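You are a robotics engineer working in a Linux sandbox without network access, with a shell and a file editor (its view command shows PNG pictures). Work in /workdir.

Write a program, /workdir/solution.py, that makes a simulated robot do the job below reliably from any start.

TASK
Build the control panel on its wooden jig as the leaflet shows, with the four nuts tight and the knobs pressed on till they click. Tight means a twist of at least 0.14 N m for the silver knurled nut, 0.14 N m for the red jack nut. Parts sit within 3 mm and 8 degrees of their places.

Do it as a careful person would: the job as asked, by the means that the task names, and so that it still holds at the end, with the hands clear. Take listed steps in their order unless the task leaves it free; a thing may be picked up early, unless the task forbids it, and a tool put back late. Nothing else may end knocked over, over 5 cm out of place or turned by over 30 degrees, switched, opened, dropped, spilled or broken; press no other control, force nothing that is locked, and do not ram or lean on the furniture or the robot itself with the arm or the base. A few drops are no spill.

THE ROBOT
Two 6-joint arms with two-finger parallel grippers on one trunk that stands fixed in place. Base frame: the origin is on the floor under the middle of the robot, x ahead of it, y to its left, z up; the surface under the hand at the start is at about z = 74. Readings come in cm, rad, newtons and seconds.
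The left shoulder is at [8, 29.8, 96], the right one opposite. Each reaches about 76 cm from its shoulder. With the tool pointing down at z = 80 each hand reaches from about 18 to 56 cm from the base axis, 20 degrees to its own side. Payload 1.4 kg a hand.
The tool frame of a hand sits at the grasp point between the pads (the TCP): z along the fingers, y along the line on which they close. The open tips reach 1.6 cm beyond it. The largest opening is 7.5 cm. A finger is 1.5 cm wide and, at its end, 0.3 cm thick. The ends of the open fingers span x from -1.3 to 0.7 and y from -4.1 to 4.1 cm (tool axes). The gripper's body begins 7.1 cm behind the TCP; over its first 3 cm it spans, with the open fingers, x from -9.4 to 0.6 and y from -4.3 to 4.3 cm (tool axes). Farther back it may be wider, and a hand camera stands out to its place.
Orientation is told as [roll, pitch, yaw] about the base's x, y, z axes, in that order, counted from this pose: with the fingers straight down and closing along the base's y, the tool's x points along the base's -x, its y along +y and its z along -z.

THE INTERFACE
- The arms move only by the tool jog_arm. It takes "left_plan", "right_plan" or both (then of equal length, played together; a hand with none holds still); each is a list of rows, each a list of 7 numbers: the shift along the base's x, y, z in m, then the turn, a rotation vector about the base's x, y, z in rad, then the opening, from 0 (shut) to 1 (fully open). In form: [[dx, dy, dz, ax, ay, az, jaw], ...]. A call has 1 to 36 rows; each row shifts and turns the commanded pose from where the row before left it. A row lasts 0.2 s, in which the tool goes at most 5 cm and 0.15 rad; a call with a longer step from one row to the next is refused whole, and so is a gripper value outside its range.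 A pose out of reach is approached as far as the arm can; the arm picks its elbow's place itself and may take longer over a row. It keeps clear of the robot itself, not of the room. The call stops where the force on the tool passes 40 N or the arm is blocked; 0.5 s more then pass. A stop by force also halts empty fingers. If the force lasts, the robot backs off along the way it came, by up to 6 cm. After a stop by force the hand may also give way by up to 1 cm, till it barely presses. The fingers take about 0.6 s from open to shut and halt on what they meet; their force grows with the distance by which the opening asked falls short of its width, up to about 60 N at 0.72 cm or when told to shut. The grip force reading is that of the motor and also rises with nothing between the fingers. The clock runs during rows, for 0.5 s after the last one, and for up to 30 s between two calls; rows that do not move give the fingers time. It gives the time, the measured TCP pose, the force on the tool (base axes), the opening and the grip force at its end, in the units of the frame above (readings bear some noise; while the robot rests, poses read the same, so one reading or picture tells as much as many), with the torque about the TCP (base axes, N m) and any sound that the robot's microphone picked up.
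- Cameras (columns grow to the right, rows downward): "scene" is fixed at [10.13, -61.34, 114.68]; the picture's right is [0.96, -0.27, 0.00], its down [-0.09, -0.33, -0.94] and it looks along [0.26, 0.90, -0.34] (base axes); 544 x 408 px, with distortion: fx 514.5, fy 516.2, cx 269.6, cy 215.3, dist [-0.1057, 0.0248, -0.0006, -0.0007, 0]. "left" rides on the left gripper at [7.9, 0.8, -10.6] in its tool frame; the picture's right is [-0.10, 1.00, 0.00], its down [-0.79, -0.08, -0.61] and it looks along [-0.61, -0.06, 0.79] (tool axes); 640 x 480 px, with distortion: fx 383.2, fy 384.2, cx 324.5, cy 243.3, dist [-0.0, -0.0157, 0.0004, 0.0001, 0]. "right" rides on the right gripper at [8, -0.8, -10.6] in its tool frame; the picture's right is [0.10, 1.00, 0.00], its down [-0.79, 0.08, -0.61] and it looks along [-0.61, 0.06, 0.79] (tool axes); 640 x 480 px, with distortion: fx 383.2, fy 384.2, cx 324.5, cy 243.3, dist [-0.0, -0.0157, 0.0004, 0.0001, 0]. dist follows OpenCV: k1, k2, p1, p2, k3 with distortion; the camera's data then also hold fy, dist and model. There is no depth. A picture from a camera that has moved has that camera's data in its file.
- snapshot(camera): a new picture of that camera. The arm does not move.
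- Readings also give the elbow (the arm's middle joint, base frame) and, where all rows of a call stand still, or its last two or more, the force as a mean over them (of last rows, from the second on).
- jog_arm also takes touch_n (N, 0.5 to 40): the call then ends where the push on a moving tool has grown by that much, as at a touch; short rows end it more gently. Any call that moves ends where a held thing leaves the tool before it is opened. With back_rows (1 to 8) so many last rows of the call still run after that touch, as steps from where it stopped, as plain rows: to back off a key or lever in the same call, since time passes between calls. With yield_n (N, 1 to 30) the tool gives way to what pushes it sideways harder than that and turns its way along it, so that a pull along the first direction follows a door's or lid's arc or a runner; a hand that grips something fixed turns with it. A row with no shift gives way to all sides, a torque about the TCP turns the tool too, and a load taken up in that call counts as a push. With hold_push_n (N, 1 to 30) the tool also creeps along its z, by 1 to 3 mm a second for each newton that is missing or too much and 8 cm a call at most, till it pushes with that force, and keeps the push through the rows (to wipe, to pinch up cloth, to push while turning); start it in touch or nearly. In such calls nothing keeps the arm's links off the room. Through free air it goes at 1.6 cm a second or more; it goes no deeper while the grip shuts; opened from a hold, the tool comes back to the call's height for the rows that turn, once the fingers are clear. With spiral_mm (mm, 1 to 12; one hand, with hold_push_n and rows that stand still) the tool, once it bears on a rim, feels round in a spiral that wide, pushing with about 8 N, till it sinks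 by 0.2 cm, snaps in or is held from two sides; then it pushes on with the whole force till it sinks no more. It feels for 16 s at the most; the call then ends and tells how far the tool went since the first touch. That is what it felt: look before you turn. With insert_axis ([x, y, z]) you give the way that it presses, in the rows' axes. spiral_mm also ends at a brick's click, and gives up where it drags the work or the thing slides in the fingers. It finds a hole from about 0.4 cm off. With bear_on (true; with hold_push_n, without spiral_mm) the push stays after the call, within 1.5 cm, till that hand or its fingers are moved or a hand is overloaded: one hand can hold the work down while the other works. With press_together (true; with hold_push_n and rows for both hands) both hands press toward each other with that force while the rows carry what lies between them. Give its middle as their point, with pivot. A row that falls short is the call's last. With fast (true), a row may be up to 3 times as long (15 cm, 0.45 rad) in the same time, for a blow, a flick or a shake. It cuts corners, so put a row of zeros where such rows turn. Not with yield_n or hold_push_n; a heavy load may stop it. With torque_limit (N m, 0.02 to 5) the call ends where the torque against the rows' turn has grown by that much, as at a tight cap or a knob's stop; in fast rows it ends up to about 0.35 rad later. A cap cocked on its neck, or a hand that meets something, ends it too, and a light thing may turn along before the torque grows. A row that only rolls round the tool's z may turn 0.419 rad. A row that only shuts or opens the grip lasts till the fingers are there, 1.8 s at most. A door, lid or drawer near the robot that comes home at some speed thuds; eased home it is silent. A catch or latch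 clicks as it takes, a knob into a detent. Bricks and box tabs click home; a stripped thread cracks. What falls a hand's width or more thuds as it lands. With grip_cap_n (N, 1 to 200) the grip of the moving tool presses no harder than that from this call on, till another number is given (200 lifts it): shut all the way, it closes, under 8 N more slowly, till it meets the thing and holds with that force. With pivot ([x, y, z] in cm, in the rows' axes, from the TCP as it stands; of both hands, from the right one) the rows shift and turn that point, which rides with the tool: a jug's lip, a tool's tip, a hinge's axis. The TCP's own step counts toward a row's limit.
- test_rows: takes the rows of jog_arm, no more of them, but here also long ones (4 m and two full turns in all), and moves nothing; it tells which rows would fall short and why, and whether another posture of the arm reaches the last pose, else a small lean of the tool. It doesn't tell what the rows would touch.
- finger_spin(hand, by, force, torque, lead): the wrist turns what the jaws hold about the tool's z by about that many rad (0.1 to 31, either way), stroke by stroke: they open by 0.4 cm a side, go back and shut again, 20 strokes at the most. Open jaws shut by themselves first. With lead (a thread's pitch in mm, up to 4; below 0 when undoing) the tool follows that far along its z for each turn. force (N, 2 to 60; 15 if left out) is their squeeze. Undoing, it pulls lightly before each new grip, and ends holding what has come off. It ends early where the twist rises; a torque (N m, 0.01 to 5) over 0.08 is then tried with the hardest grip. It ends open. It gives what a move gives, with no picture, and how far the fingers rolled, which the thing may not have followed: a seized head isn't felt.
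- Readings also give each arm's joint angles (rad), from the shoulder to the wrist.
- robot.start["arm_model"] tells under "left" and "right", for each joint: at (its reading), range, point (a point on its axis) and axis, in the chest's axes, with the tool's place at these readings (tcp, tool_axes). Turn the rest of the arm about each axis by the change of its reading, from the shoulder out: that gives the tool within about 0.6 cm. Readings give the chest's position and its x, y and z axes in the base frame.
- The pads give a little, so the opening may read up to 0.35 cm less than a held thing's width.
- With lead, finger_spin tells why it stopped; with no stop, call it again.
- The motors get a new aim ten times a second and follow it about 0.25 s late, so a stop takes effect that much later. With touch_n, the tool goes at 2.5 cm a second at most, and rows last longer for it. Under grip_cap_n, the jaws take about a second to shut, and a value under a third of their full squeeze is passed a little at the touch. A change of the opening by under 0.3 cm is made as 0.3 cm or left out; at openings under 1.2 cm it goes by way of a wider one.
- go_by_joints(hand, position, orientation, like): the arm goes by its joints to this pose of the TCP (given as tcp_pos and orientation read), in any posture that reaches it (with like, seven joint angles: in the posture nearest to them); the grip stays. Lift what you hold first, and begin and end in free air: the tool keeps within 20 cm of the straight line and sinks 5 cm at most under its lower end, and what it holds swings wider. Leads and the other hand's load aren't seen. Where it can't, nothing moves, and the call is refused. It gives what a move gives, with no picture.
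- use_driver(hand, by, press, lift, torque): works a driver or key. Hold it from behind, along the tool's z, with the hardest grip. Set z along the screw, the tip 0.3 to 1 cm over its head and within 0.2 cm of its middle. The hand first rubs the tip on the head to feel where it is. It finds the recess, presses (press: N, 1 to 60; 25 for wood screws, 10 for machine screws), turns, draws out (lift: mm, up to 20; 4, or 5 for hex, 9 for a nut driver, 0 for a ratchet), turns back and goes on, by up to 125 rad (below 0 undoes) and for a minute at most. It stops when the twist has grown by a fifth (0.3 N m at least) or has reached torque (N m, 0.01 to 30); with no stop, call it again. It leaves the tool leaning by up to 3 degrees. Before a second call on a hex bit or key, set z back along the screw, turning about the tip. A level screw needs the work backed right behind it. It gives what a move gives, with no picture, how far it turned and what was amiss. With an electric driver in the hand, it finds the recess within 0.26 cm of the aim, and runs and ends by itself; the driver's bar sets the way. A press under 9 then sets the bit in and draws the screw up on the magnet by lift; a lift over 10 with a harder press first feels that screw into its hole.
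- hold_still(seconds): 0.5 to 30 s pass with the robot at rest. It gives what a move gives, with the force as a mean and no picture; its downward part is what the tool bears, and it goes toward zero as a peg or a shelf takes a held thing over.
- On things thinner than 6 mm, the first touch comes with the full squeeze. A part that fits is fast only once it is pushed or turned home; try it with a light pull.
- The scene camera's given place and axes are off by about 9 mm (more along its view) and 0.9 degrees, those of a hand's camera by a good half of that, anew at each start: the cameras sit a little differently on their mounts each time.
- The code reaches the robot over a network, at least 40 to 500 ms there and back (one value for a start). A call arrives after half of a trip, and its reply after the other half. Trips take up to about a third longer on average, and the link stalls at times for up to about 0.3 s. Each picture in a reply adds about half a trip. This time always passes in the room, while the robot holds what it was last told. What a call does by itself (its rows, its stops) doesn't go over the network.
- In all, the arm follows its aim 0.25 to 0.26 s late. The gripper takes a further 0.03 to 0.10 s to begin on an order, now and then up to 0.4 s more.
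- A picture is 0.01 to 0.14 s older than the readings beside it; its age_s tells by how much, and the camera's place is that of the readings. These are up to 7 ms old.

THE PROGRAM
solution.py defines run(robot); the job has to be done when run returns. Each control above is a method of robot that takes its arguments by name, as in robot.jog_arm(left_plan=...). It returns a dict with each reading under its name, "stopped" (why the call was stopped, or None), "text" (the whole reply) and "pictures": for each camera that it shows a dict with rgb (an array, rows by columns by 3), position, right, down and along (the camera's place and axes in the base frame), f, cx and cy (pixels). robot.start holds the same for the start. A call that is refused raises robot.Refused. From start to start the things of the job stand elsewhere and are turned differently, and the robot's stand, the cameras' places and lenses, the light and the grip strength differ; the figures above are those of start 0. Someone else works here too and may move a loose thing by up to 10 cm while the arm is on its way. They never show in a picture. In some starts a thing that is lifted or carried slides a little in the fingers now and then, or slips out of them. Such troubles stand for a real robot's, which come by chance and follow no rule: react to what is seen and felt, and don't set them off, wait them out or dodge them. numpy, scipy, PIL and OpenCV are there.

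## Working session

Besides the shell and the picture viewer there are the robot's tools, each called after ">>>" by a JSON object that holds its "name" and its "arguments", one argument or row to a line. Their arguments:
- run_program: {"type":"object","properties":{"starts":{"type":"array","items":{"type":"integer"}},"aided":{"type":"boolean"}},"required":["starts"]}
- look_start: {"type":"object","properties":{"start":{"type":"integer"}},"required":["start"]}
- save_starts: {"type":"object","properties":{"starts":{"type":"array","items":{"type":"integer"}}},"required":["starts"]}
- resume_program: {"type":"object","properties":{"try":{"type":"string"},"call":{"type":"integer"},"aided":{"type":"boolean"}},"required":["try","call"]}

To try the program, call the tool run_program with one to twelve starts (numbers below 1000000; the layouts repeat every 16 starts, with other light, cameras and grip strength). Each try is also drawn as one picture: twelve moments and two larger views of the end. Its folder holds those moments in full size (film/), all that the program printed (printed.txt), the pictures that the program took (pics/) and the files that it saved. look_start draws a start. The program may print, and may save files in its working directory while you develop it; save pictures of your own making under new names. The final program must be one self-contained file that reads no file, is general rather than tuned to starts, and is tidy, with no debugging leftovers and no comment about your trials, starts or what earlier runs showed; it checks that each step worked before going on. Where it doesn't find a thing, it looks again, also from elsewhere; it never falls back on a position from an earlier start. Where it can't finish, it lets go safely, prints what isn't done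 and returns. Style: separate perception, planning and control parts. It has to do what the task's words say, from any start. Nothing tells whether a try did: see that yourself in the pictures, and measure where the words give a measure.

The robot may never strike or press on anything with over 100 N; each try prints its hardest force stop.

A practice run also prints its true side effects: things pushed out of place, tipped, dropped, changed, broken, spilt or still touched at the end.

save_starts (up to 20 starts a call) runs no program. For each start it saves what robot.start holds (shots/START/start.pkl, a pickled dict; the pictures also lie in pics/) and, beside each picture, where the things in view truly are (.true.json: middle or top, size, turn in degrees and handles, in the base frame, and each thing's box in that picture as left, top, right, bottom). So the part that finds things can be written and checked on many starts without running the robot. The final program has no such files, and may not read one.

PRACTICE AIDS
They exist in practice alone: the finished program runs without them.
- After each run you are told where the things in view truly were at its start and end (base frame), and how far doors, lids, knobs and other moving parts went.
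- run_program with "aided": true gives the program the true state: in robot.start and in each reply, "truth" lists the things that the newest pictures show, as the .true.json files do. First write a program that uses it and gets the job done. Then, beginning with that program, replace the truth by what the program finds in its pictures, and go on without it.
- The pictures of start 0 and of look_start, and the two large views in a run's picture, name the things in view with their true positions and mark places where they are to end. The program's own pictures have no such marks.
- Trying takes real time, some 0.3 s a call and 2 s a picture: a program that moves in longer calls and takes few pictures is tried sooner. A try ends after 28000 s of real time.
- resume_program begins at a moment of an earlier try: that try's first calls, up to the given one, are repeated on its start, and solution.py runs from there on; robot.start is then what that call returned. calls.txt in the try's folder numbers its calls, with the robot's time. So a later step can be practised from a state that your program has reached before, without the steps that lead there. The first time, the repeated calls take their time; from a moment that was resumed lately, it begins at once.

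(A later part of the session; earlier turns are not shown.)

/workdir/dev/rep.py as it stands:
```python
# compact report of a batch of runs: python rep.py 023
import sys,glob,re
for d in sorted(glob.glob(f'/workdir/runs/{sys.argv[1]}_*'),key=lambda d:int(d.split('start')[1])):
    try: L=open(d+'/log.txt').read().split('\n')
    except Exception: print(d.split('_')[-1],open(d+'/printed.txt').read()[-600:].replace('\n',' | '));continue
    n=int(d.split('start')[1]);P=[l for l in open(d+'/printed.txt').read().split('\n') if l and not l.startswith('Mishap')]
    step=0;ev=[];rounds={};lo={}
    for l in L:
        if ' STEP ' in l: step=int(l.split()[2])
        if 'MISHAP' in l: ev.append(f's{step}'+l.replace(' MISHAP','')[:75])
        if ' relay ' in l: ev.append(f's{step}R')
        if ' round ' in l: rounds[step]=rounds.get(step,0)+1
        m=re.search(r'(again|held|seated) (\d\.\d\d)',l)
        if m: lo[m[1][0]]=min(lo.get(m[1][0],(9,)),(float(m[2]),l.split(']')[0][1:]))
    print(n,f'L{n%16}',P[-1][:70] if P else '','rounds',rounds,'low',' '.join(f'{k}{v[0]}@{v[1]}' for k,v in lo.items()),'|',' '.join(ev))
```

>>> {"name": "run_program", "arguments": {
  "starts": [512,515,519,520,527,528],
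  "aided": true
}}

```text
start 512: the program ran to its end; ended at 2178 s after 905 calls; force stops 0; side effects: none; picture: runs/058_start512/film.png
truly, at the start (base frame, cm): large volume potentiometer middle [27.7, 30.6, 75.8], turned -83.0 degrees; large volume potentiometer middle [32.5, 23.9, 75.8], turned -105.0 degrees; blue tone potentiometer middle [38.5, 29.6, 75.8], turned 72.0 degrees; black jack socket middle [41.3, 18.3, 75.0], turned 94.0 degrees; tapered control panel middle [25.3, 2.1, 74.8], turned -86.0 degrees; silver knurled nut middle [44.9, 7.7, 74.4], turned -10.0 degrees; silver knurled nut middle [32.4, -7.6, 74.4], turned -179.0 degrees; silver knurled nut middle [19.3, -3.0, 74.4], turned 29.0 degrees; red jack nut middle [42.7, -10.7, 74.4], turned -179.0 degrees; black skirted knob middle [44.6, 12.7, 74.9], turned 166.0 degrees; black skirted knob middle [23.5, 23.9, 74.9], turned -32.0 degrees; black skirted knob middle [47.7, 26.2, 74.9], turned -9.0 degrees; steel pole piece middle [27.0, -18.0, 75.8], turned -90.0 degrees; steel pole piece middle [31.0, -18.0, 75.8], turned -90.0 degrees; steel pole piece middle [35.0, -18.0, 75.8], turned -90.0 degrees; steel pole piece middle [39.0, -18.0, 75.8], turned -90.0 degrees
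truly, at the end (base frame, cm): large volume potentiometer middle [33.4, 12.2, 77.7], turned -92.0 degrees; blue tone potentiometer middle [33.4, 7.8, 77.7], turned -93.0 degrees; black jack socket middle [33.4, 3.4, 76.9], turned -92.0 degrees; tapered control panel middle [34.0, 10.0, 77.4], turned -90.0 degrees; red jack nut middle [34.0, 3.4, 77.9], turned -141.0 degrees; black skirted knob middle [33.9, 16.6, 79.4], turned 155.0 degrees; black skirted knob middle [34.0, 7.8, 79.4], turned -2.0 degrees; black skirted knob middle [34.0, 12.2, 79.4], turned -39.0 degrees; green pickup base middle [21.3, -35.5, 76.2], turned -90.0 degrees; grey bar magnet middle [27.5, -51.5, 74.4], turned -90.0 degrees; grey bar magnet middle [22.5, -51.5, 74.4], turned -90.0 degrees; wound coil middle [34.0, -52.0, 74.7], turned -90.0 degrees; short spreader middle [36.0, 55.8, 76.4], turned 0.0 degrees; wound coil middle [40.0, -52.0, 74.7], turned -90.0 degrees; red pickup cover middle [44.0, -35.5, 75.4], turned -90.0 degrees; steel pole piece middle [27.0, -22.0, 75.8], turned -90.0 degrees
Mishap: the fingers missed the plate
Mishap: the plate isn't at its place
Mishap: stopped in row 1 (right hand): the held thing left the tool; the commanded pose is now the measured one
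Mishap: stopped in row 2 (right hand): the held thing left the tool; the commanded pose is now the measured one
Mishap: the knob is no longer where it was
done 905

start 515: the program ran to its end; ended at 1448 s after 721 calls; force stops 0; side effects: none; picture: runs/058_start515/film.png
truly, at the start (base frame, cm): large volume potentiometer middle [52.7, 6.1, 75.8], turned 16.0 degrees; large volume potentiometer middle [33.6, 7.1, 75.8], turned -55.0 degrees; blue tone potentiometer middle [58.9, -7.8, 75.8], turned 53.0 degrees; black jack socket middle [47.4, -23.5, 75.0], turned -172.0 degrees; tapered control panel middle [35.9, -14.7, 74.7], turned -85.0 degrees; silver knurled nut middle [28.7, 0.8, 74.4], turned -7.0 degrees; silver knurled nut middle [27.8, -22.6, 74.4], turned 11.0 degrees; silver knurled nut middle [52.3, -6.4, 74.4], turned -44.0 degrees; red jack nut middle [33.8, -1.7, 74.4], turned -20.0 degrees; black skirted knob middle [51.3, -1.2, 74.9], turned -22.0 degrees; black skirted knob middle [28.1, -27.9, 74.9], turned -126.0 degrees; black skirted knob middle [47.7, -30.2, 74.9], turned -158.0 degrees; steel pole piece middle [37.0, -38.0, 75.8], turned -90.0 degrees; steel pole piece middle [41.0, -38.0, 75.8], turned -90.0 degrees; steel pole piece middle [45.0, -38.0, 75.8], turned -90.0 degrees; steel pole piece middle [37.0, -42.0, 75.8], turned -90.0 degrees
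truly, at the end (base frame, cm): large volume potentiometer middle [43.4, -7.8, 77.7], turned -92.0 degrees; large volume potentiometer middle [43.4, -3.4, 77.7], turned -92.0 degrees; blue tone potentiometer middle [43.4, -12.2, 77.7], turned -92.0 degrees; black jack socket middle [43.4, -16.6, 76.9], turned -93.0 degrees; tapered control panel middle [44.0, -10.1, 77.4], turned -90.0 degrees; silver knurled nut middle [44.0, -7.8, 77.9], turned 6.0 degrees; silver knurled nut middle [44.0, -12.3, 77.9], turned 67.0 degrees; red jack nut middle [44.1, -16.7, 77.9], turned -30.0 degrees; black skirted knob middle [44.0, -12.3, 79.4], turned -33.0 degrees; black skirted knob middle [44.0, -7.8, 79.4], turned -128.0 degrees; steel pole piece middle [37.0, -42.0, 75.8], turned -90.0 degrees; steel pole piece middle [37.0, -38.0, 75.8], turned -90.0 degrees; steel pole piece middle [41.0, -42.0, 75.8], turned -90.0 degrees; steel pole piece middle [41.0, -38.0, 75.8], turned -90.0 degrees; green pickup base middle [31.3, -55.5, 76.2], turned -90.0 degrees; steel pole piece middle [45.0, -42.0, 75.8], turned -90.0 degrees
Mishap: the volume potentiometer is no longer where it was
done 721

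start 519: the program ran to its end; ended at 1647 s after 732 calls; force stops 0; side effects: none; picture: runs/058_start519/film.png
truly, at the start (base frame, cm): large volume potentiometer middle [55.5, 1.6, 75.8], turned -78.0 degrees; large volume potentiometer middle [33.8, 3.6, 75.8], turned -1.0 degrees; blue tone potentiometer middle [42.6, 4.0, 75.8], turned -148.0 degrees; black jack socket middle [53.2, 6.9, 75.0], turned 156.0 degrees; tapered control panel middle [32.0, -11.7, 74.1], turned -91.0 degrees; silver knurled nut middle [41.4, -22.6, 74.4], turned 117.0 degrees; silver knurled nut middle [50.3, -20.5, 74.4], turned -100.0 degrees; silver knurled nut middle [42.9, -31.1, 74.4], turned 58.0 degrees; red jack nut middle [49.3, -2.0, 74.4], turned 128.0 degrees; black skirted knob middle [34.3, 9.7, 74.9], turned -175.0 degrees; black skirted knob middle [49.3, -28.0, 74.9], turned -122.0 degrees; black skirted knob middle [43.8, -16.3, 74.9], turned 175.0 degrees; steel pole piece middle [32.0, -38.0, 75.8], turned -90.0 degrees; steel pole piece middle [36.0, -38.0, 75.8], turned -90.0 degrees; steel pole piece middle [40.0, -38.0, 75.8], turned -90.0 degrees; steel pole piece middle [44.0, -38.0, 75.8], turned -90.0 degrees
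truly, at the end (base frame, cm): large volume potentiometer middle [38.4, -7.8, 77.7], turned -92.0 degrees; large volume potentiometer middle [38.4, -3.4, 77.7], turned -92.0 degrees; blue tone potentiometer middle [38.4, -12.2, 77.7], turned -92.0 degrees; black jack socket middle [38.4, -16.6, 76.9], turned -93.0 degrees; tapered control panel middle [39.0, -10.0, 77.4], turned -90.0 degrees; silver knurled nut middle [39.0, -7.9, 77.9], turned -151.0 degrees; silver knurled nut middle [39.0, -12.3, 77.9], turned 113.0 degrees; red jack nut middle [39.1, -16.7, 77.9], turned 17.0 degrees; black skirted knob middle [39.0, -3.5, 79.4], turned -85.0 degrees; black skirted knob middle [39.0, -7.9, 79.4], turned -102.0 degrees; black skirted knob middle [39.0, -12.3, 79.4], turned -165.0 degrees; steel pole piece middle [32.0, -42.0, 75.8], turned -90.0 degrees; steel pole piece middle [32.0, -38.0, 75.8], turned -90.0 degrees; steel pole piece middle [36.0, -42.0, 75.8], turned -90.0 degrees; steel pole piece middle [36.0, -38.0, 75.8], turned -90.0 degrees; steel pole piece middle [40.0, -42.0, 75.8], turned -90.0 degrees
done 732

start 520: the program ran to its end; ended at 1617 s after 677 calls; force stops 0; side effects: none; picture: runs/058_start520/film.png
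truly, at the start (base frame, cm): large volume potentiometer middle [43.5, 8.6, 75.8], turned 128.0 degrees; large volume potentiometer middle [51.1, 0.6, 75.8], turned -91.0 degrees; blue tone potentiometer middle [51.4, -8.5, 75.8], turned 172.0 degrees; black jack socket middle [35.6, 3.1, 75.0], turned -85.0 degrees; tapered control panel middle [28.5, -9.0, 74.8], turned -82.0 degrees; silver knurled nut middle [39.7, -20.5, 74.4], turned -70.0 degrees; silver knurled nut middle [56.8, -20.6, 74.4], turned 145.0 degrees; silver knurled nut middle [32.1, -31.2, 74.4], turned 98.0 degrees; red jack nut middle [35.6, -14.0, 74.4], turned 154.0 degrees; black skirted knob middle [37.8, -8.2, 74.9], turned -171.0 degrees; black skirted knob middle [57.3, -13.9, 74.9], turned 172.0 degrees; black skirted knob middle [48.0, -27.3, 74.9], turned 163.0 degrees; steel pole piece middle [37.0, -33.0, 75.8], turned -90.0 degrees; steel pole piece middle [41.0, -33.0, 75.8], turned -90.0 degrees; steel pole piece middle [37.0, -37.0, 75.8], turned -90.0 degrees; steel pole piece middle [45.0, -33.0, 75.8], turned -90.0 degrees
truly, at the end (base frame, cm): large volume potentiometer middle [43.4, -2.8, 77.7], turned -92.0 degrees; large volume potentiometer middle [43.4, 1.6, 77.7], turned -92.0 degrees; blue tone potentiometer middle [43.4, -7.2, 77.7], turned -93.0 degrees; black jack socket middle [43.3, -11.6, 76.9], turned -93.0 degrees; tapered control panel middle [43.9, -5.1, 77.4], turned -90.0 degrees; silver knurled nut middle [43.9, 1.6, 77.9], turned -34.0 degrees; silver knurled nut middle [44.0, -7.2, 77.9], turned 162.0 degrees; red jack nut middle [44.0, -11.7, 77.9], turned -175.0 degrees; black skirted knob middle [44.0, -7.2, 79.4], turned -140.0 degrees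; green pickup base middle [31.3, -50.5, 76.2], turned -90.0 degrees; steel pole piece middle [37.0, -37.0, 75.8], turned -90.0 degrees; steel pole piece middle [37.0, -33.0, 75.8], turned -90.0 degrees; steel pole piece middle [41.0, -37.0, 75.8], turned -90.0 degrees; steel pole piece middle [41.0, -33.0, 75.8], turned -90.0 degrees; short spreader middle [46.0, 40.8, 76.4], turned 0.0 degrees; steel pole piece middle [45.0, -37.0, 75.8], turned -90.0 degrees
Mishap: stopped in row 34 (left hand): the held thing left the tool; the commanded pose is now the measured one
done 677

start 527: the program ran to its end; ended at 452 s after 268 calls; force stops 18, the hardest at 53 N; side effects: cp plate is still touched; cp volume0 is still touched; cp tone is still touched; picture: runs/058_start527/film.png
truly, at the start (base frame, cm): large volume potentiometer middle [26.6, 16.2, 75.8], turned 27.0 degrees; large volume potentiometer middle [34.8, 18.0, 75.8], turned -22.0 degrees; blue tone potentiometer middle [18.9, 24.6, 75.8], turned 140.0 degrees; black jack socket middle [45.4, 13.2, 75.0], turned 140.0 degrees; tapered control panel middle [18.9, 11.7, 74.9], turned -80.0 degrees; silver knurled nut middle [35.0, -13.1, 74.4], turned -174.0 degrees; silver knurled nut middle [27.3, 0.0, 74.4], turned 28.0 degrees; silver knurled nut middle [27.1, 9.8, 74.4], turned 132.0 degrees; red jack nut middle [39.9, 9.7, 74.4], turned 133.0 degrees; black skirted knob middle [44.0, -10.5, 74.9], turned -76.0 degrees; black skirted knob middle [41.7, -3.7, 74.9], turned 47.0 degrees; black skirted knob middle [32.1, -7.7, 74.9], turned -84.0 degrees; steel pole piece middle [31.0, -23.0, 75.8], turned -90.0 degrees; steel pole piece middle [35.0, -23.0,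 75.8], turned -90.0 degrees; steel pole piece middle [39.0, -23.0, 75.8], turned -90.0 degrees; steel pole piece middle [31.0, -27.0, 75.8], turned -90.0 degrees
truly, at the end (base frame, cm): large volume potentiometer middle [33.5, 11.6, 77.7], turned -90.0 degrees; black jack socket middle [33.4, -1.6, 76.9], turned -90.0 degrees; tapered control panel middle [23.4, 5.2, 77.8], turned -90.0 degrees; silver knurled nut middle [35.0, -13.1, 74.4], turned -174.0 degrees; silver knurled nut middle [27.3, 0.0, 74.4], turned 28.0 degrees; silver knurled nut middle [27.1, 9.8, 74.4], turned 132.0 degrees; black skirted knob middle [44.0, -10.5, 74.9], turned -76.0 degrees; black skirted knob middle [41.7, -3.7, 74.9], turned 47.0 degrees; black skirted knob middle [32.1, -7.7, 74.9], turned -84.0 degrees; green pickup base middle [21.3, -40.5, 76.2], turned -90.0 degrees; steel pole piece middle [27.0, -27.0, 75.8], turned -90.0 degrees; steel pole piece middle [31.0, -27.0, 75.8], turned -90.0 degrees; grey bar magnet middle [27.5, -56.5, 74.4], turned -90.0 degrees; grey bar magnet middle [22.5, -56.5, 74.4], turned -90.0 degrees; steel pole piece middle [35.0, -27.0, 75.8], turned -90.0 degrees; red pickup cover middle [44.0, -40.5, 75.4], turned -90.0 degrees
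 the force on the tool passed its limit at 50 N (the readings are from after the stop); the commanded pose is now the measured one
Mishap: stopped in row 1 (left hand): the force on the tool passed its limit at 53 N (the readings are from after the stop); the commanded pose is now the measured one
Mishap: stopped in row 1 (left hand): the force on the tool passed its limit at 50 N (the readings are from after the stop); the commanded pose is now the measured one
Mishap: stopped in row 1 (left hand): the force on the tool passed its limit at 51 N (the readings are from after the stop); the commanded pose is now the measured one
Mishap: stopped in row 1 (left hand): the force on the tool passed its limit at 47 N (the readings are from after the stop); the commanded pose is now the measured one
Mishap: stopped in row 1 (left hand): the force on the tool passed its limit at 48 N (the readings are from after the stop); the commanded pose is now the measured one
Mishap: stopped in row 1 (left hand): the force on the tool passed its limit at 45 N (the readings are from after the stop); the commanded pose is now the measured one
Mishap: stopped in row 1 (left hand): the force on the tool passed its limit at 47 N (the readings are from after the stop); the commanded pose is now the measured one
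Mishap: stopped in row 1 (left hand): the force on the tool passed its limit at 52 N (the readings are from after the stop); the commanded pose is now the measured one
Mishap: stopped in row 1 (left hand): the force on the tool passed its limit at 48 N (the readings are from after the stop); the commanded pose is now the measured one
Mishap: stopped in row 1 (left hand): the force on the tool passed its limit at 46 N (the readings are from after the stop); the commanded pose is now the measured one
Mishap: stopped in row 1 (left hand): the force on the tool passed its limit at 47 N (the readings are from after the stop); the commanded pose is now the measured one
Mishap: stopped in row 1 (left hand): the force on the tool passed its limit at 46 N (the readings are from after the stop); the commanded pose is now the measured one
Mishap: stopped in row 1 (left hand): the force on the tool passed its limit at 47 N (the readings are from after the stop); the commanded pose is now the measured one
Mishap: stopped in row 1 (left hand): the force on the tool passed its limit at 47 N (the readings are from after the stop); the commanded pose is now the measured one
FAILED plate 268

start 528: the program ran to its end; ended at 1497 s after 700 calls; force stops 0; side effects: none; picture: runs/058_start528/film.png
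truly, at the start (base frame, cm): large volume potentiometer middle [27.7, 30.6, 75.8], turned -83.0 degrees; large volume potentiometer middle [32.5, 23.9, 75.8], turned -105.0 degrees; blue tone potentiometer middle [38.5, 29.6, 75.8], turned 72.0 degrees; black jack socket middle [41.3, 18.3, 75.0], turned 94.0 degrees; tapered control panel middle [25.3, 2.1, 74.8], turned -86.0 degrees; silver knurled nut middle [44.9, 7.7, 74.4], turned -10.0 degrees; silver knurled nut middle [32.4, -7.6, 74.4], turned -179.0 degrees; silver knurled nut middle [19.3, -3.0, 74.4], turned 29.0 degrees; red jack nut middle [42.7, -10.7, 74.4], turned -179.0 degrees; black skirted knob middle [44.6, 12.7, 74.9], turned 166.0 degrees; black skirted knob middle [23.5, 23.9, 74.9], turned -32.0 degrees; black skirted knob middle [47.7, 26.2, 74.9], turned -9.0 degrees; steel pole piece middle [27.0, -18.0, 75.8], turned -90.0 degrees; steel pole piece middle [31.0, -18.0, 75.8], turned -90.0 degrees; steel pole piece middle [35.0, -18.0, 75.8], turned -90.0 degrees; steel pole piece middle [39.0, -18.0, 75.8], turned -90.0 degrees
truly, at the end (base frame, cm): large volume potentiometer middle [33.4, 12.2, 77.7], turned -92.0 degrees; blue tone potentiometer middle [33.4, 7.8, 77.7], turned -93.0 degrees; black jack socket middle [33.4, 3.4, 76.9], turned -93.0 degrees; tapered control panel middle [34.0, 10.0, 77.4], turned -89.0 degrees; red jack nut middle [34.0, 3.3, 77.9], turned -169.0 degrees; black skirted knob middle [34.0, 12.2, 79.4], turned 144.0 degrees; black skirted knob middle [33.9, 16.5, 79.4], turned 17.0 degrees; black skirted knob middle [34.0, 7.7, 79.4], turned 31.0 degrees; green pickup base middle [21.3, -35.5, 76.2], turned -90.0 degrees; grey bar magnet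 middle [27.5, -51.5, 74.4], turned -90.0 degrees; grey bar magnet middle [22.5, -51.5, 74.4], turned -90.0 degrees; wound coil middle [34.0, -52.0, 74.7], turned -90.0 degrees; short spreader middle [36.0, 55.8, 76.4], turned 0.0 degrees; wound coil middle [40.0, -52.0, 74.7], turned -90.0 degrees; red pickup cover middle [44.0, -35.5, 75.4], turned -90.0 degrees; steel pole piece middle [27.0, -22.0, 75.8], turned -90.0 degrees
Mishap: stopped in row 10 (left hand): the held thing left the tool; the commanded pose is now the measured one
done 700
```

```bash
cd /workdir && python dev/rep.py 058 | cut -c1-420; grep -n "STEP 4" runs/058_start527/log.txt; sed -n '/STEP 4/,$p' runs/058_start527/log.txt | cut -c1-170 | head -60
```

```text
512 L0 done 905 rounds {} low a0.0@822 h0.65@433 s0.1@827 | s4R s4[169] the fingers missed the plate s4R s4[260] the plate isn't at its place s7R s7[536] stopped in row 1 (right hand): the held thing left the tool; the comm s7R s7[585] stopped in row 2 (right hand): the held thing left the tool; the comm s10[824] the knob is no longer where it was
515 L3 done 721 rounds {} low a0.02@101 h0.62@258 s0.22@109 | s1[103] the volume potentiometer is no longer where it was s2R s4R
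519 L7 done 732 rounds {4: 1} low a0.79@245 h0.65@255 s0.66@573 | s1R s3R s4R
520 L8 done 677 rounds {} low a0.76@427 h0.61@534 s0.62@424 | s1[105] stopped in row 34 (left hand): the held thing left the tool; the comm s4R
527 L15 FAILED plate 268 rounds {} low a0.82@119 h0.76@126 s0.82@171 | s2R s4R s4[183] stopped in row 1 (left hand): the force on the tool passed its limit  s4[188] stopped in row 1 (left hand): the force on the tool passed its limit  s4[193] stopped in row 1 (left hand): the force on the tool passed its limit  s4[198] stopped in row 1 (left hand): the force on the tool passed its limit  s4[203] stopped in row 1 (lef
528 L0 done 700 rounds {} low a0.77@659 h0.61@470 s0.67@334 | s3[146] stopped in row 10 (left hand): the held thing left the tool; the comm s4R s4R s7R
46:[171] STEP 4 cpu 24
87:[223] STEP 4 cpu 29
[171] STEP 4 cpu 24
[171] relay plate (-14.3 6.7 -1.5) left cost 3.5 yaw 10 tilt -22 out(1.7 0.7 4.5)
[173]  again 0.86 (0.03 0.00 -0.03) jig 1 err(-0.0 0.0 -0.0)1
[176]  down (-0.05 0.02 0.02) F(1 1 4) M0.02 o4.16
[177]  shut F(-1 0 2) M-0.04 o3.30
[179]  held 0.90/0.00 (-0.02 0.01 -0.00)(-0 -0 -0) jig 1 (0.02 0.01 0.00) err(0.1 0.1 -0.0)0
[181]  held 0.92/0.00 (0.00 0.00 0.00)(-0 0 -0) jig 0 (0.00 0.00 0.00) err(-0.1 0.1 -0.1)-0
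[183] STOP stopped in row 1 (left hand): the force on the tool passed its limit at 49 N (the readings are from after the 
[183] MISHAP stopped in row 1 (left hand): the force on the tool passed its limit at 49 N (the readings are from after the stop); the commanded pose is now the measured o
[184]  put down (-9.7 0.0 -1.3)lean 0 tilt 28
[186]  held 0.93/0.00 (-0.00 -0.00 0.01)(0 0 0) jig 0 (0.00 0.00 0.00) err(-0.1 0.1 -0.1)0
[188] STOP stopped in row 1 (left hand): the force on the tool passed its limit at 50 N (the readings are from after the 
[188] MISHAP stopped in row 1 (left hand): the force on the tool passed its limit at 50 N (the readings are from after the stop); the commanded pose is now the measured o
[189]  put down (-9.7 0.0 -1.3)lean 0 tilt 28
[191]  held 0.91/0.00 (0.00 0.00 -0.00)(-0 0 -0) jig 0 (0.00 0.00 0.00) err(-0.1 0.0 -0.1)0
[193] STOP stopped in row 1 (left hand): the force on the tool passed its limit at 47 N (the readings are from after the 
[193] MISHAP stopped in row 1 (left hand): the force on the tool passed its limit at 47 N (the readings are from after the stop); the commanded pose is now the measured o
[194]  put down (-9.7 0.0 -1.3)lean 0 tilt 28
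[196]  held 0.92/0.00 (-0.00 -0.00 -0.00)(0 -0 0) jig 0 (0.00 0.00 0.00) err(-0.2 0.1 -0.2)-0
[198] STOP stopped in row 1 (left hand): the force on the tool passed its limit at 50 N (the readings are from after the 
[198] MISHAP stopped in row 1 (left hand): the force on the tool passed its limit at 50 N (the readings are from after the stop); the commanded pose is now the measured o
[199]  put down (-9.7 0.0 -1.3)lean 0 tilt 28
[201]  held 0.92/0.00 (-0.00 -0.00 0.00)(-0 -0 0) jig 0 (0.00 0.00 0.00) err(-0.2 0.1 -0.2)-0
[203] STOP stopped in row 1 (left hand): the force on the tool passed its limit at 53 N (the readings are from after the 
[203] MISHAP stopped in row 1 (left hand): the force on the tool passed its limit at 53 N (the readings are from after the stop); the commanded pose is now the measured o
[204]  put down (-9.7 0.0 -1.3)lean 0 tilt 28
[206]  held 0.92/0.00 (-0.00 0.00 0.00)(-0 0 0) jig 0 (0.00 0.00 0.00) err(-0.1 0.1 -0.2)0
[208] STOP stopped in row 1 (left hand): the force on the tool passed its limit at 50 N (the readings are from after the 
[208] MISHAP stopped in row 1 (left hand): the force on the tool passed its limit at 50 N (the readings are from after the stop); the commanded pose is now the measured o
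[209]  put down (-9.7 0.0 -1.3)lean 0 tilt 28
[211]  held 0.91/0.00 (0.00 0.00 -0.01)(-0 0 -0) jig 0 (0.00 0.00 0.00) err(-0.1 0.0 -0.2)0
[213] STOP stopped in row 1 (left hand): the force on the tool passed its limit at 51 N (the readings are from after the 
[213] MISHAP stopped in row 1 (left hand): the force on the tool passed its limit at 51 N (the readings are from after the stop); the commanded pose is now the measured o
[214]  put down (-9.7 0.0 -1.3)lean 0 tilt 28
[216]  held 0.92/0.00 (-0.00 -0.00 0.00)(0 -0 0) jig 0 (0.00 0.00 0.00) err(-0.1 0.0 -0.2)0
[218] STOP stopped in row 1 (left hand): the force on the tool passed its limit at 47 N (the readings are from after the 
[218] MISHAP stopped in row 1 (left hand): the force on the tool passed its limit at 47 N (the readings are from after the stop); the commanded pose is now the measured o
[219]  put down (-9.7 0.0 -1.3)lean 0 tilt 28
[221]  held 0.92/0.00 (0.00 0.00 -0.00)(-0 0 -0) jig 0 (0.00 0.00 0.00) err(-0.1 0.1 -0.2)-0
[223] STOP stopped in row 1 (left hand): the force on the tool passed its limit at 48 N (the readings are from after the 
[223] MISHAP stopped in row 1 (left hand): the force on the tool passed its limit at 48 N (the readings are from after the stop); the commanded pose is now the measured o
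[223] STEP 4 cpu 29
[224]  put down (-9.7 0.0 -1.3)lean 0 tilt 28
[226]  held 0.92/0.00 (-0.00 -0.00 0.00)(0 -0 0) jig 0 (0.00 0.00 0.00) err(-0.1 0.0 -0.1)0
[228] STOP stopped in row 1 (left hand): the force on the tool passed its limit at 45 N (the readings are from after the 
[228] MISHAP stopped in row 1 (left hand): the force on the tool passed its limit at 45 N (the readings are from after the stop); the commanded pose is now the measured o
[229]  put down (-9.7 0.0 -1.3)lean 0 tilt 28
[231]  held 0.92/0.00 (0.00 0.00 -0.00)(-0 0 0) jig 0 (0.00 0.00 0.00) err(-0.2 0.0 -0.2)0
[233] STOP stopped in row 1 (left hand): the force on the tool passed its limit at 47 N (the readings are from after the 
[233] MISHAP stopped in row 1 (left hand): the force on the tool passed its limit at 47 N (the readings are from after the stop); the commanded pose is now the measured o
[234]  put down (-9.7 0.0 -1.3)lean 0 tilt 28
[236]  held 0.91/0.00 (-0.00 -0.00 0.00)(-0 -0 -0) jig 0 (0.00 0.00 0.00) err(-0.1 0.1 -0.2)-0
[238] STOP stopped in row 1 (left hand): the force on the tool passed its limit at 52 N (the readings are from after the 
[238] MISHAP stopped in row 1 (left hand): the force on the tool passed its limit at 52 N (the readings are from after the stop); the commanded pose is now the measured o
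[239]  put down (-9.7 0.0 -1.3)lean 0 tilt 28
[241]  held 0.92/0.00 (0.00 0.00 -0.00)(-0 0 -0) jig 0 (0.00 0.00 0.00) err(-0.1 0.1 -0.2)0
[243] STOP stopped in row 1 (left hand): the force on the tool passed its limit at 48 N (the readings are from after the 
[243] MISHAP stopped in row 1 (left hand): the force on the tool passed its limit at 48 N (the readings are from after the stop); the commanded pose is now the measured o
[244]  put down (-9.7 0.0 -1.3)lean 0 tilt 28
[246]  held 0.90/0.00 (0.00 -0.00 0.00)(0 0 0) jig 0 (0.00 0.00 0.00) err(-0.1 0.1 -0.1)-0
```

View /workdir/runs/058_start527/film.png

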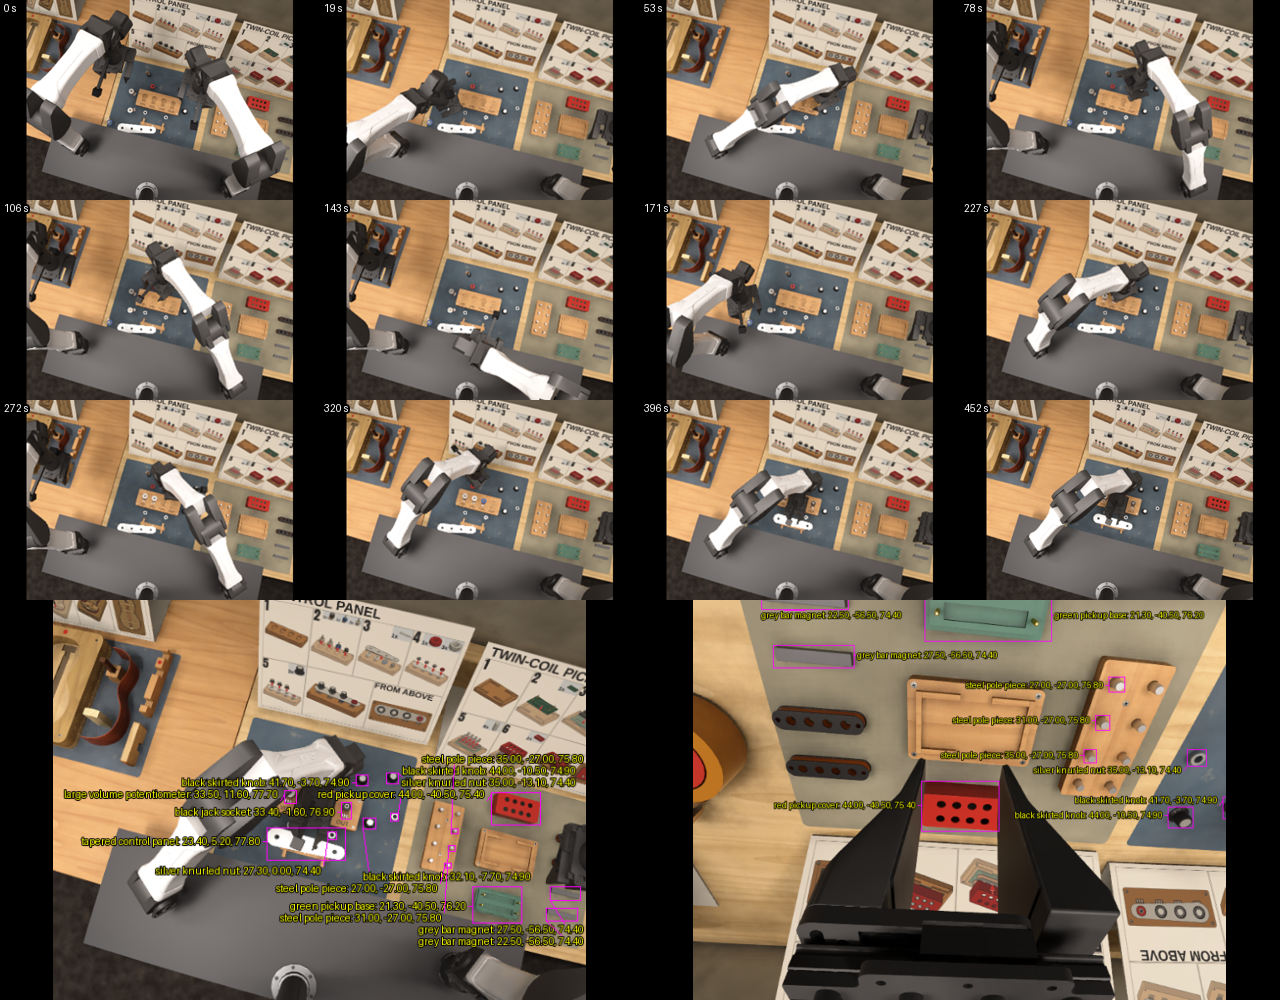

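```bash
cd /workdir && cat src/20_arm_model.py
```

```text
# ======================================================================================
# The arm's model
# ======================================================================================

JOINT_LOW = np.array([-2.583, -1.536, 0.035, -1.536, 0.035, -2.059])
JOINT_HIGH = np.array([3.019, 2.059, 3.054, 1.536, 3.107, 2.059])
JOINT_STOPS = JOINT_HIGH - [0, 0, 0, 0.06, 0, 0]  # the true angles beyond which the joints don't follow
UPPER_ARM, FOREARM, FOREARM_KINK, WRIST_LINK = 26.4, 25.224, 0.2402, 7.4
LEAST_BEND, TRAVEL_BEND = 0.28, 0.5  # of the elbow; the straighter it is, the worse the arm follows
HUB_TO_TCP = np.array([4.4, 0.0, 16.63])
FULL_OPENING = 7.5
TIP = 1.6
FINGER_FRONT = 0.6
FINGER_BACK = [(-0.516, 1.6), (-1.753, 0.236), (-2.889, -1.5), (-4.286, -3.5), (-6.6, -7.1)]  # x, z
FINGER_THICKNESS = [(0.265, 1.6), (0.743, -1.108), (1.192, -2.2), (1.731, -3.5), (3.4, -7.1)]  # y, z


def finger_section(z):
    """How far the finger reaches back (x) and how thick it is, at a z of the tool."""
    back, thick = np.array(FINGER_BACK)[::-1], np.array(FINGER_THICKNESS)[::-1]
    return np.interp(z, back[:, 1], back[:, 0]), np.interp(z, thick[:, 1], thick[:, 0])


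class Linkage:
    """Closed-form kinematics of one arm in the robot's base frame."""

    def __init__(self, side, chest):
        self.sense = -1 if side == "left" else 1
        self.root = np.array(chest) + [6, -30 * self.sense, 0]
        swing = (-0.4958, -0.5472, 1.6008) if side == "left" else (-0.5332, -0.4831, 1.4148)
        self.mount = pose(turn(swing), (7.95, -0.78 * self.sense, -10.63 if side == "left" else -10.77))

    def forward(self, q, stretch=(0, 0)):
        """The tool's pose, and the places of shoulder, elbow, wrist and hub."""
        pitch = np.cumsum(q[..., 1:4], -1) - [0, FOREARM_KINK, 0]
        links = np.array([UPPER_ARM + stretch[0], FOREARM + stretch[1], WRIST_LINK])
        steps = np.stack([links * np.sin(pitch), 0 * pitch, links * np.cos(pitch)], -1)
        steps = np.concatenate([np.broadcast_to([2.0, 0, 0], steps[..., :1, :].shape), steps], -2)
        slew = turn_about(2, self.sense * q[..., 0])
        places = self.root + np.cumsum(steps, -2) @ np.swapaxes(slew, -1, -2)
        axes = (slew @ turn_about(1, pitch[..., 2]) @ turn_about(0, self.sense * (q[..., 4] - np.pi / 2))
                @ turn_about(2, self.sense * q[..., 5]))
        return pose(axes, places[..., 3, :] + axes @ HUB_TO_TCP), places

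    def backward(self, tool, stretch=(0, 0), least_bend=0.0):
        """Joint angles for tool poses; out of reach, the elbow keeps its least bend."""
        hub = tool[..., :3, 3] - tool[..., :3, :3] @ HUB_TO_TCP - self.root
        slew = np.arctan2(hub[..., 1], hub[..., 0])
        axes = turn_about(2, -slew) @ tool[..., :3, :3]
        pitch = np.arctan2(axes[..., 0, 2], axes[..., 2, 2]) % (2 * np.pi)
        out = np.hypot(hub[..., 0], hub[..., 1]) - 2 - WRIST_LINK * np.sin(pitch)
        high = hub[..., 2] - WRIST_LINK * np.cos(pitch)
        upper, fore = UPPER_ARM + stretch[0], FOREARM + stretch[1]
        bend = np.arccos(np.clip((out ** 2 + high ** 2 - upper ** 2 - fore ** 2) / (2 * upper * fore), -1, 1))
        bend = np.maximum(bend, least_bend)
        shoulder = np.arctan2(out, high) - np.arctan2(fore * np.sin(bend), upper + fore * np.cos(bend))
        elbow = bend + FOREARM_KINK
        return np.stack([self.sense * slew, shoulder, elbow, pitch - shoulder - elbow,
                         np.pi / 2 - self.sense * np.arcsin(np.clip(axes[..., 1, 2], -1, 1)),
                         self.sense * np.arctan2(axes[..., 1, 0], axes[..., 1, 1])], -1)

    def levers(self, q):
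        """Roughly how hard the arm's weight pulls on the four joints that bear it."""
        tool, places = self.forward(q * [0, 1, 1, 1, 1, 1])
        hand = tool[..., :3, 3] + tool[..., :3, :3] @ [-3.0, 0, -10]
        return np.stack([places[..., 2, 0] - 40, places[..., 2, 0] - places[..., 1, 0] - 20,
                         hand[..., 0] - places[..., 2, 0], hand[..., 1] - places[..., 3, 1]], -1) / 20


class Calibration:
    """Where one arm truly is over the jig, learnt from its camera's sightings of the jig."""

    STAND, OFFSET, MOUNT, SAG, STRETCH, PLAY = (slice(0, 6), slice(6, 12), slice(12, 18),
                                                slice(18, 22), slice(22, 24), slice(24, 27))
    LOOSE_JOINTS = [0, 4, 5]

    def __init__(self, linkage):
        self.linkage = linkage
        self.mean = np.zeros(27)
        self.mean[:3] = 40, 0, 76.5
        self.information = spread(30, 30, 0.5, 0.015, 0.015, 0.2, 0.015, 0.02, 0.02, 0.07, 0.07, 0.07,
                                  [0.4] * 3, [0.006] * 3, [0.006] * 4, [0.25] * 2, [0.0015] * 3)
        self.values = self.mean.copy()
        self.sightings = []

    @property
    def stand(self):
        """The robot's base frame."""
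        return inverse(twist(self.values[self.STAND]))

    @property
    def mount(self):
        return twist(self.values[self.MOUNT]) @ self.linkage.mount

    @property
    def limits(self):
        """The least and the greatest joint readings that the arm can get to."""
        offsets = self.values[self.OFFSET]
        return np.maximum(JOINT_LOW, JOINT_LOW - offsets), np.minimum(JOINT_HIGH, JOINT_STOPS - offsets)

    def set_mount(self, values, information):
        self.mean[self.MOUNT] = self.values[self.MOUNT] = values
        self.information[self.MOUNT, self.MOUNT] = information

    def errors(self, q, play, values):
        error = np.broadcast_to(values[self.OFFSET], q.shape).copy()
        error[..., 1:5] += values[self.SAG] * self.linkage.levers(q)
        error[..., self.LOOSE_JOINTS] += values[self.PLAY] * play
        return error

    def forward(self, q, play=0.0, values=None):
        values = self.values if values is None else values
        tool, places = self.linkage.forward(q + self.errors(q, play, values), values[self.STRETCH])
        stand = inverse(twist(values[self.STAND]))
        return stand @ tool, carry(stand, places)

    def backward(self, tool, play=0.0, least_bend=LEAST_BEND):
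        true = self.linkage.backward(twist(self.values[self.STAND]) @ tool, self.values[self.STRETCH], least_bend)
        return true - self.errors(true - self.values[self.OFFSET], play, self.values)

    def slack(self, q):
        """How far joint readings are from the nearest limit, the stretched elbow included."""
        low, high = self.limits
        room = np.minimum(q - low, high - q).min(-1)
        straight = FOREARM_KINK + max(0.0, -self.values[self.OFFSET][2])
        return np.minimum(room, (q[..., 2] - straight - 0.3) / 2)

    def learn(self, q, play, eye, covariance):
        """Takes in a camera pose over the jig; the covariance is that of the tool's pose."""
        steadiness = np.diag(np.r_[[0.03] * 3, [0.0012] * 3] ** 2)
        self.sightings.append((q, play, eye, np.linalg.inv(np.linalg.cholesky(covariance + steadiness))))
        q, play, eyes, whiten = (np.array(column) for column in zip(*self.sightings[-80:]))

        def misfit(values):
            seen = eyes @ inverse(twist(values[self.MOUNT]) @ self.linkage.mount)
            gap = untwist(inverse(self.forward(q, play, values)[0]) @ seen)
            return (whiten @ gap[..., None]).ravel()

        first = len(q) < 8
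        self.values, _ = least_squares(misfit, self.values, self.mean, self.information,
                                       outlier=None if first else 6.0, rounds=4 if first else 1)
```

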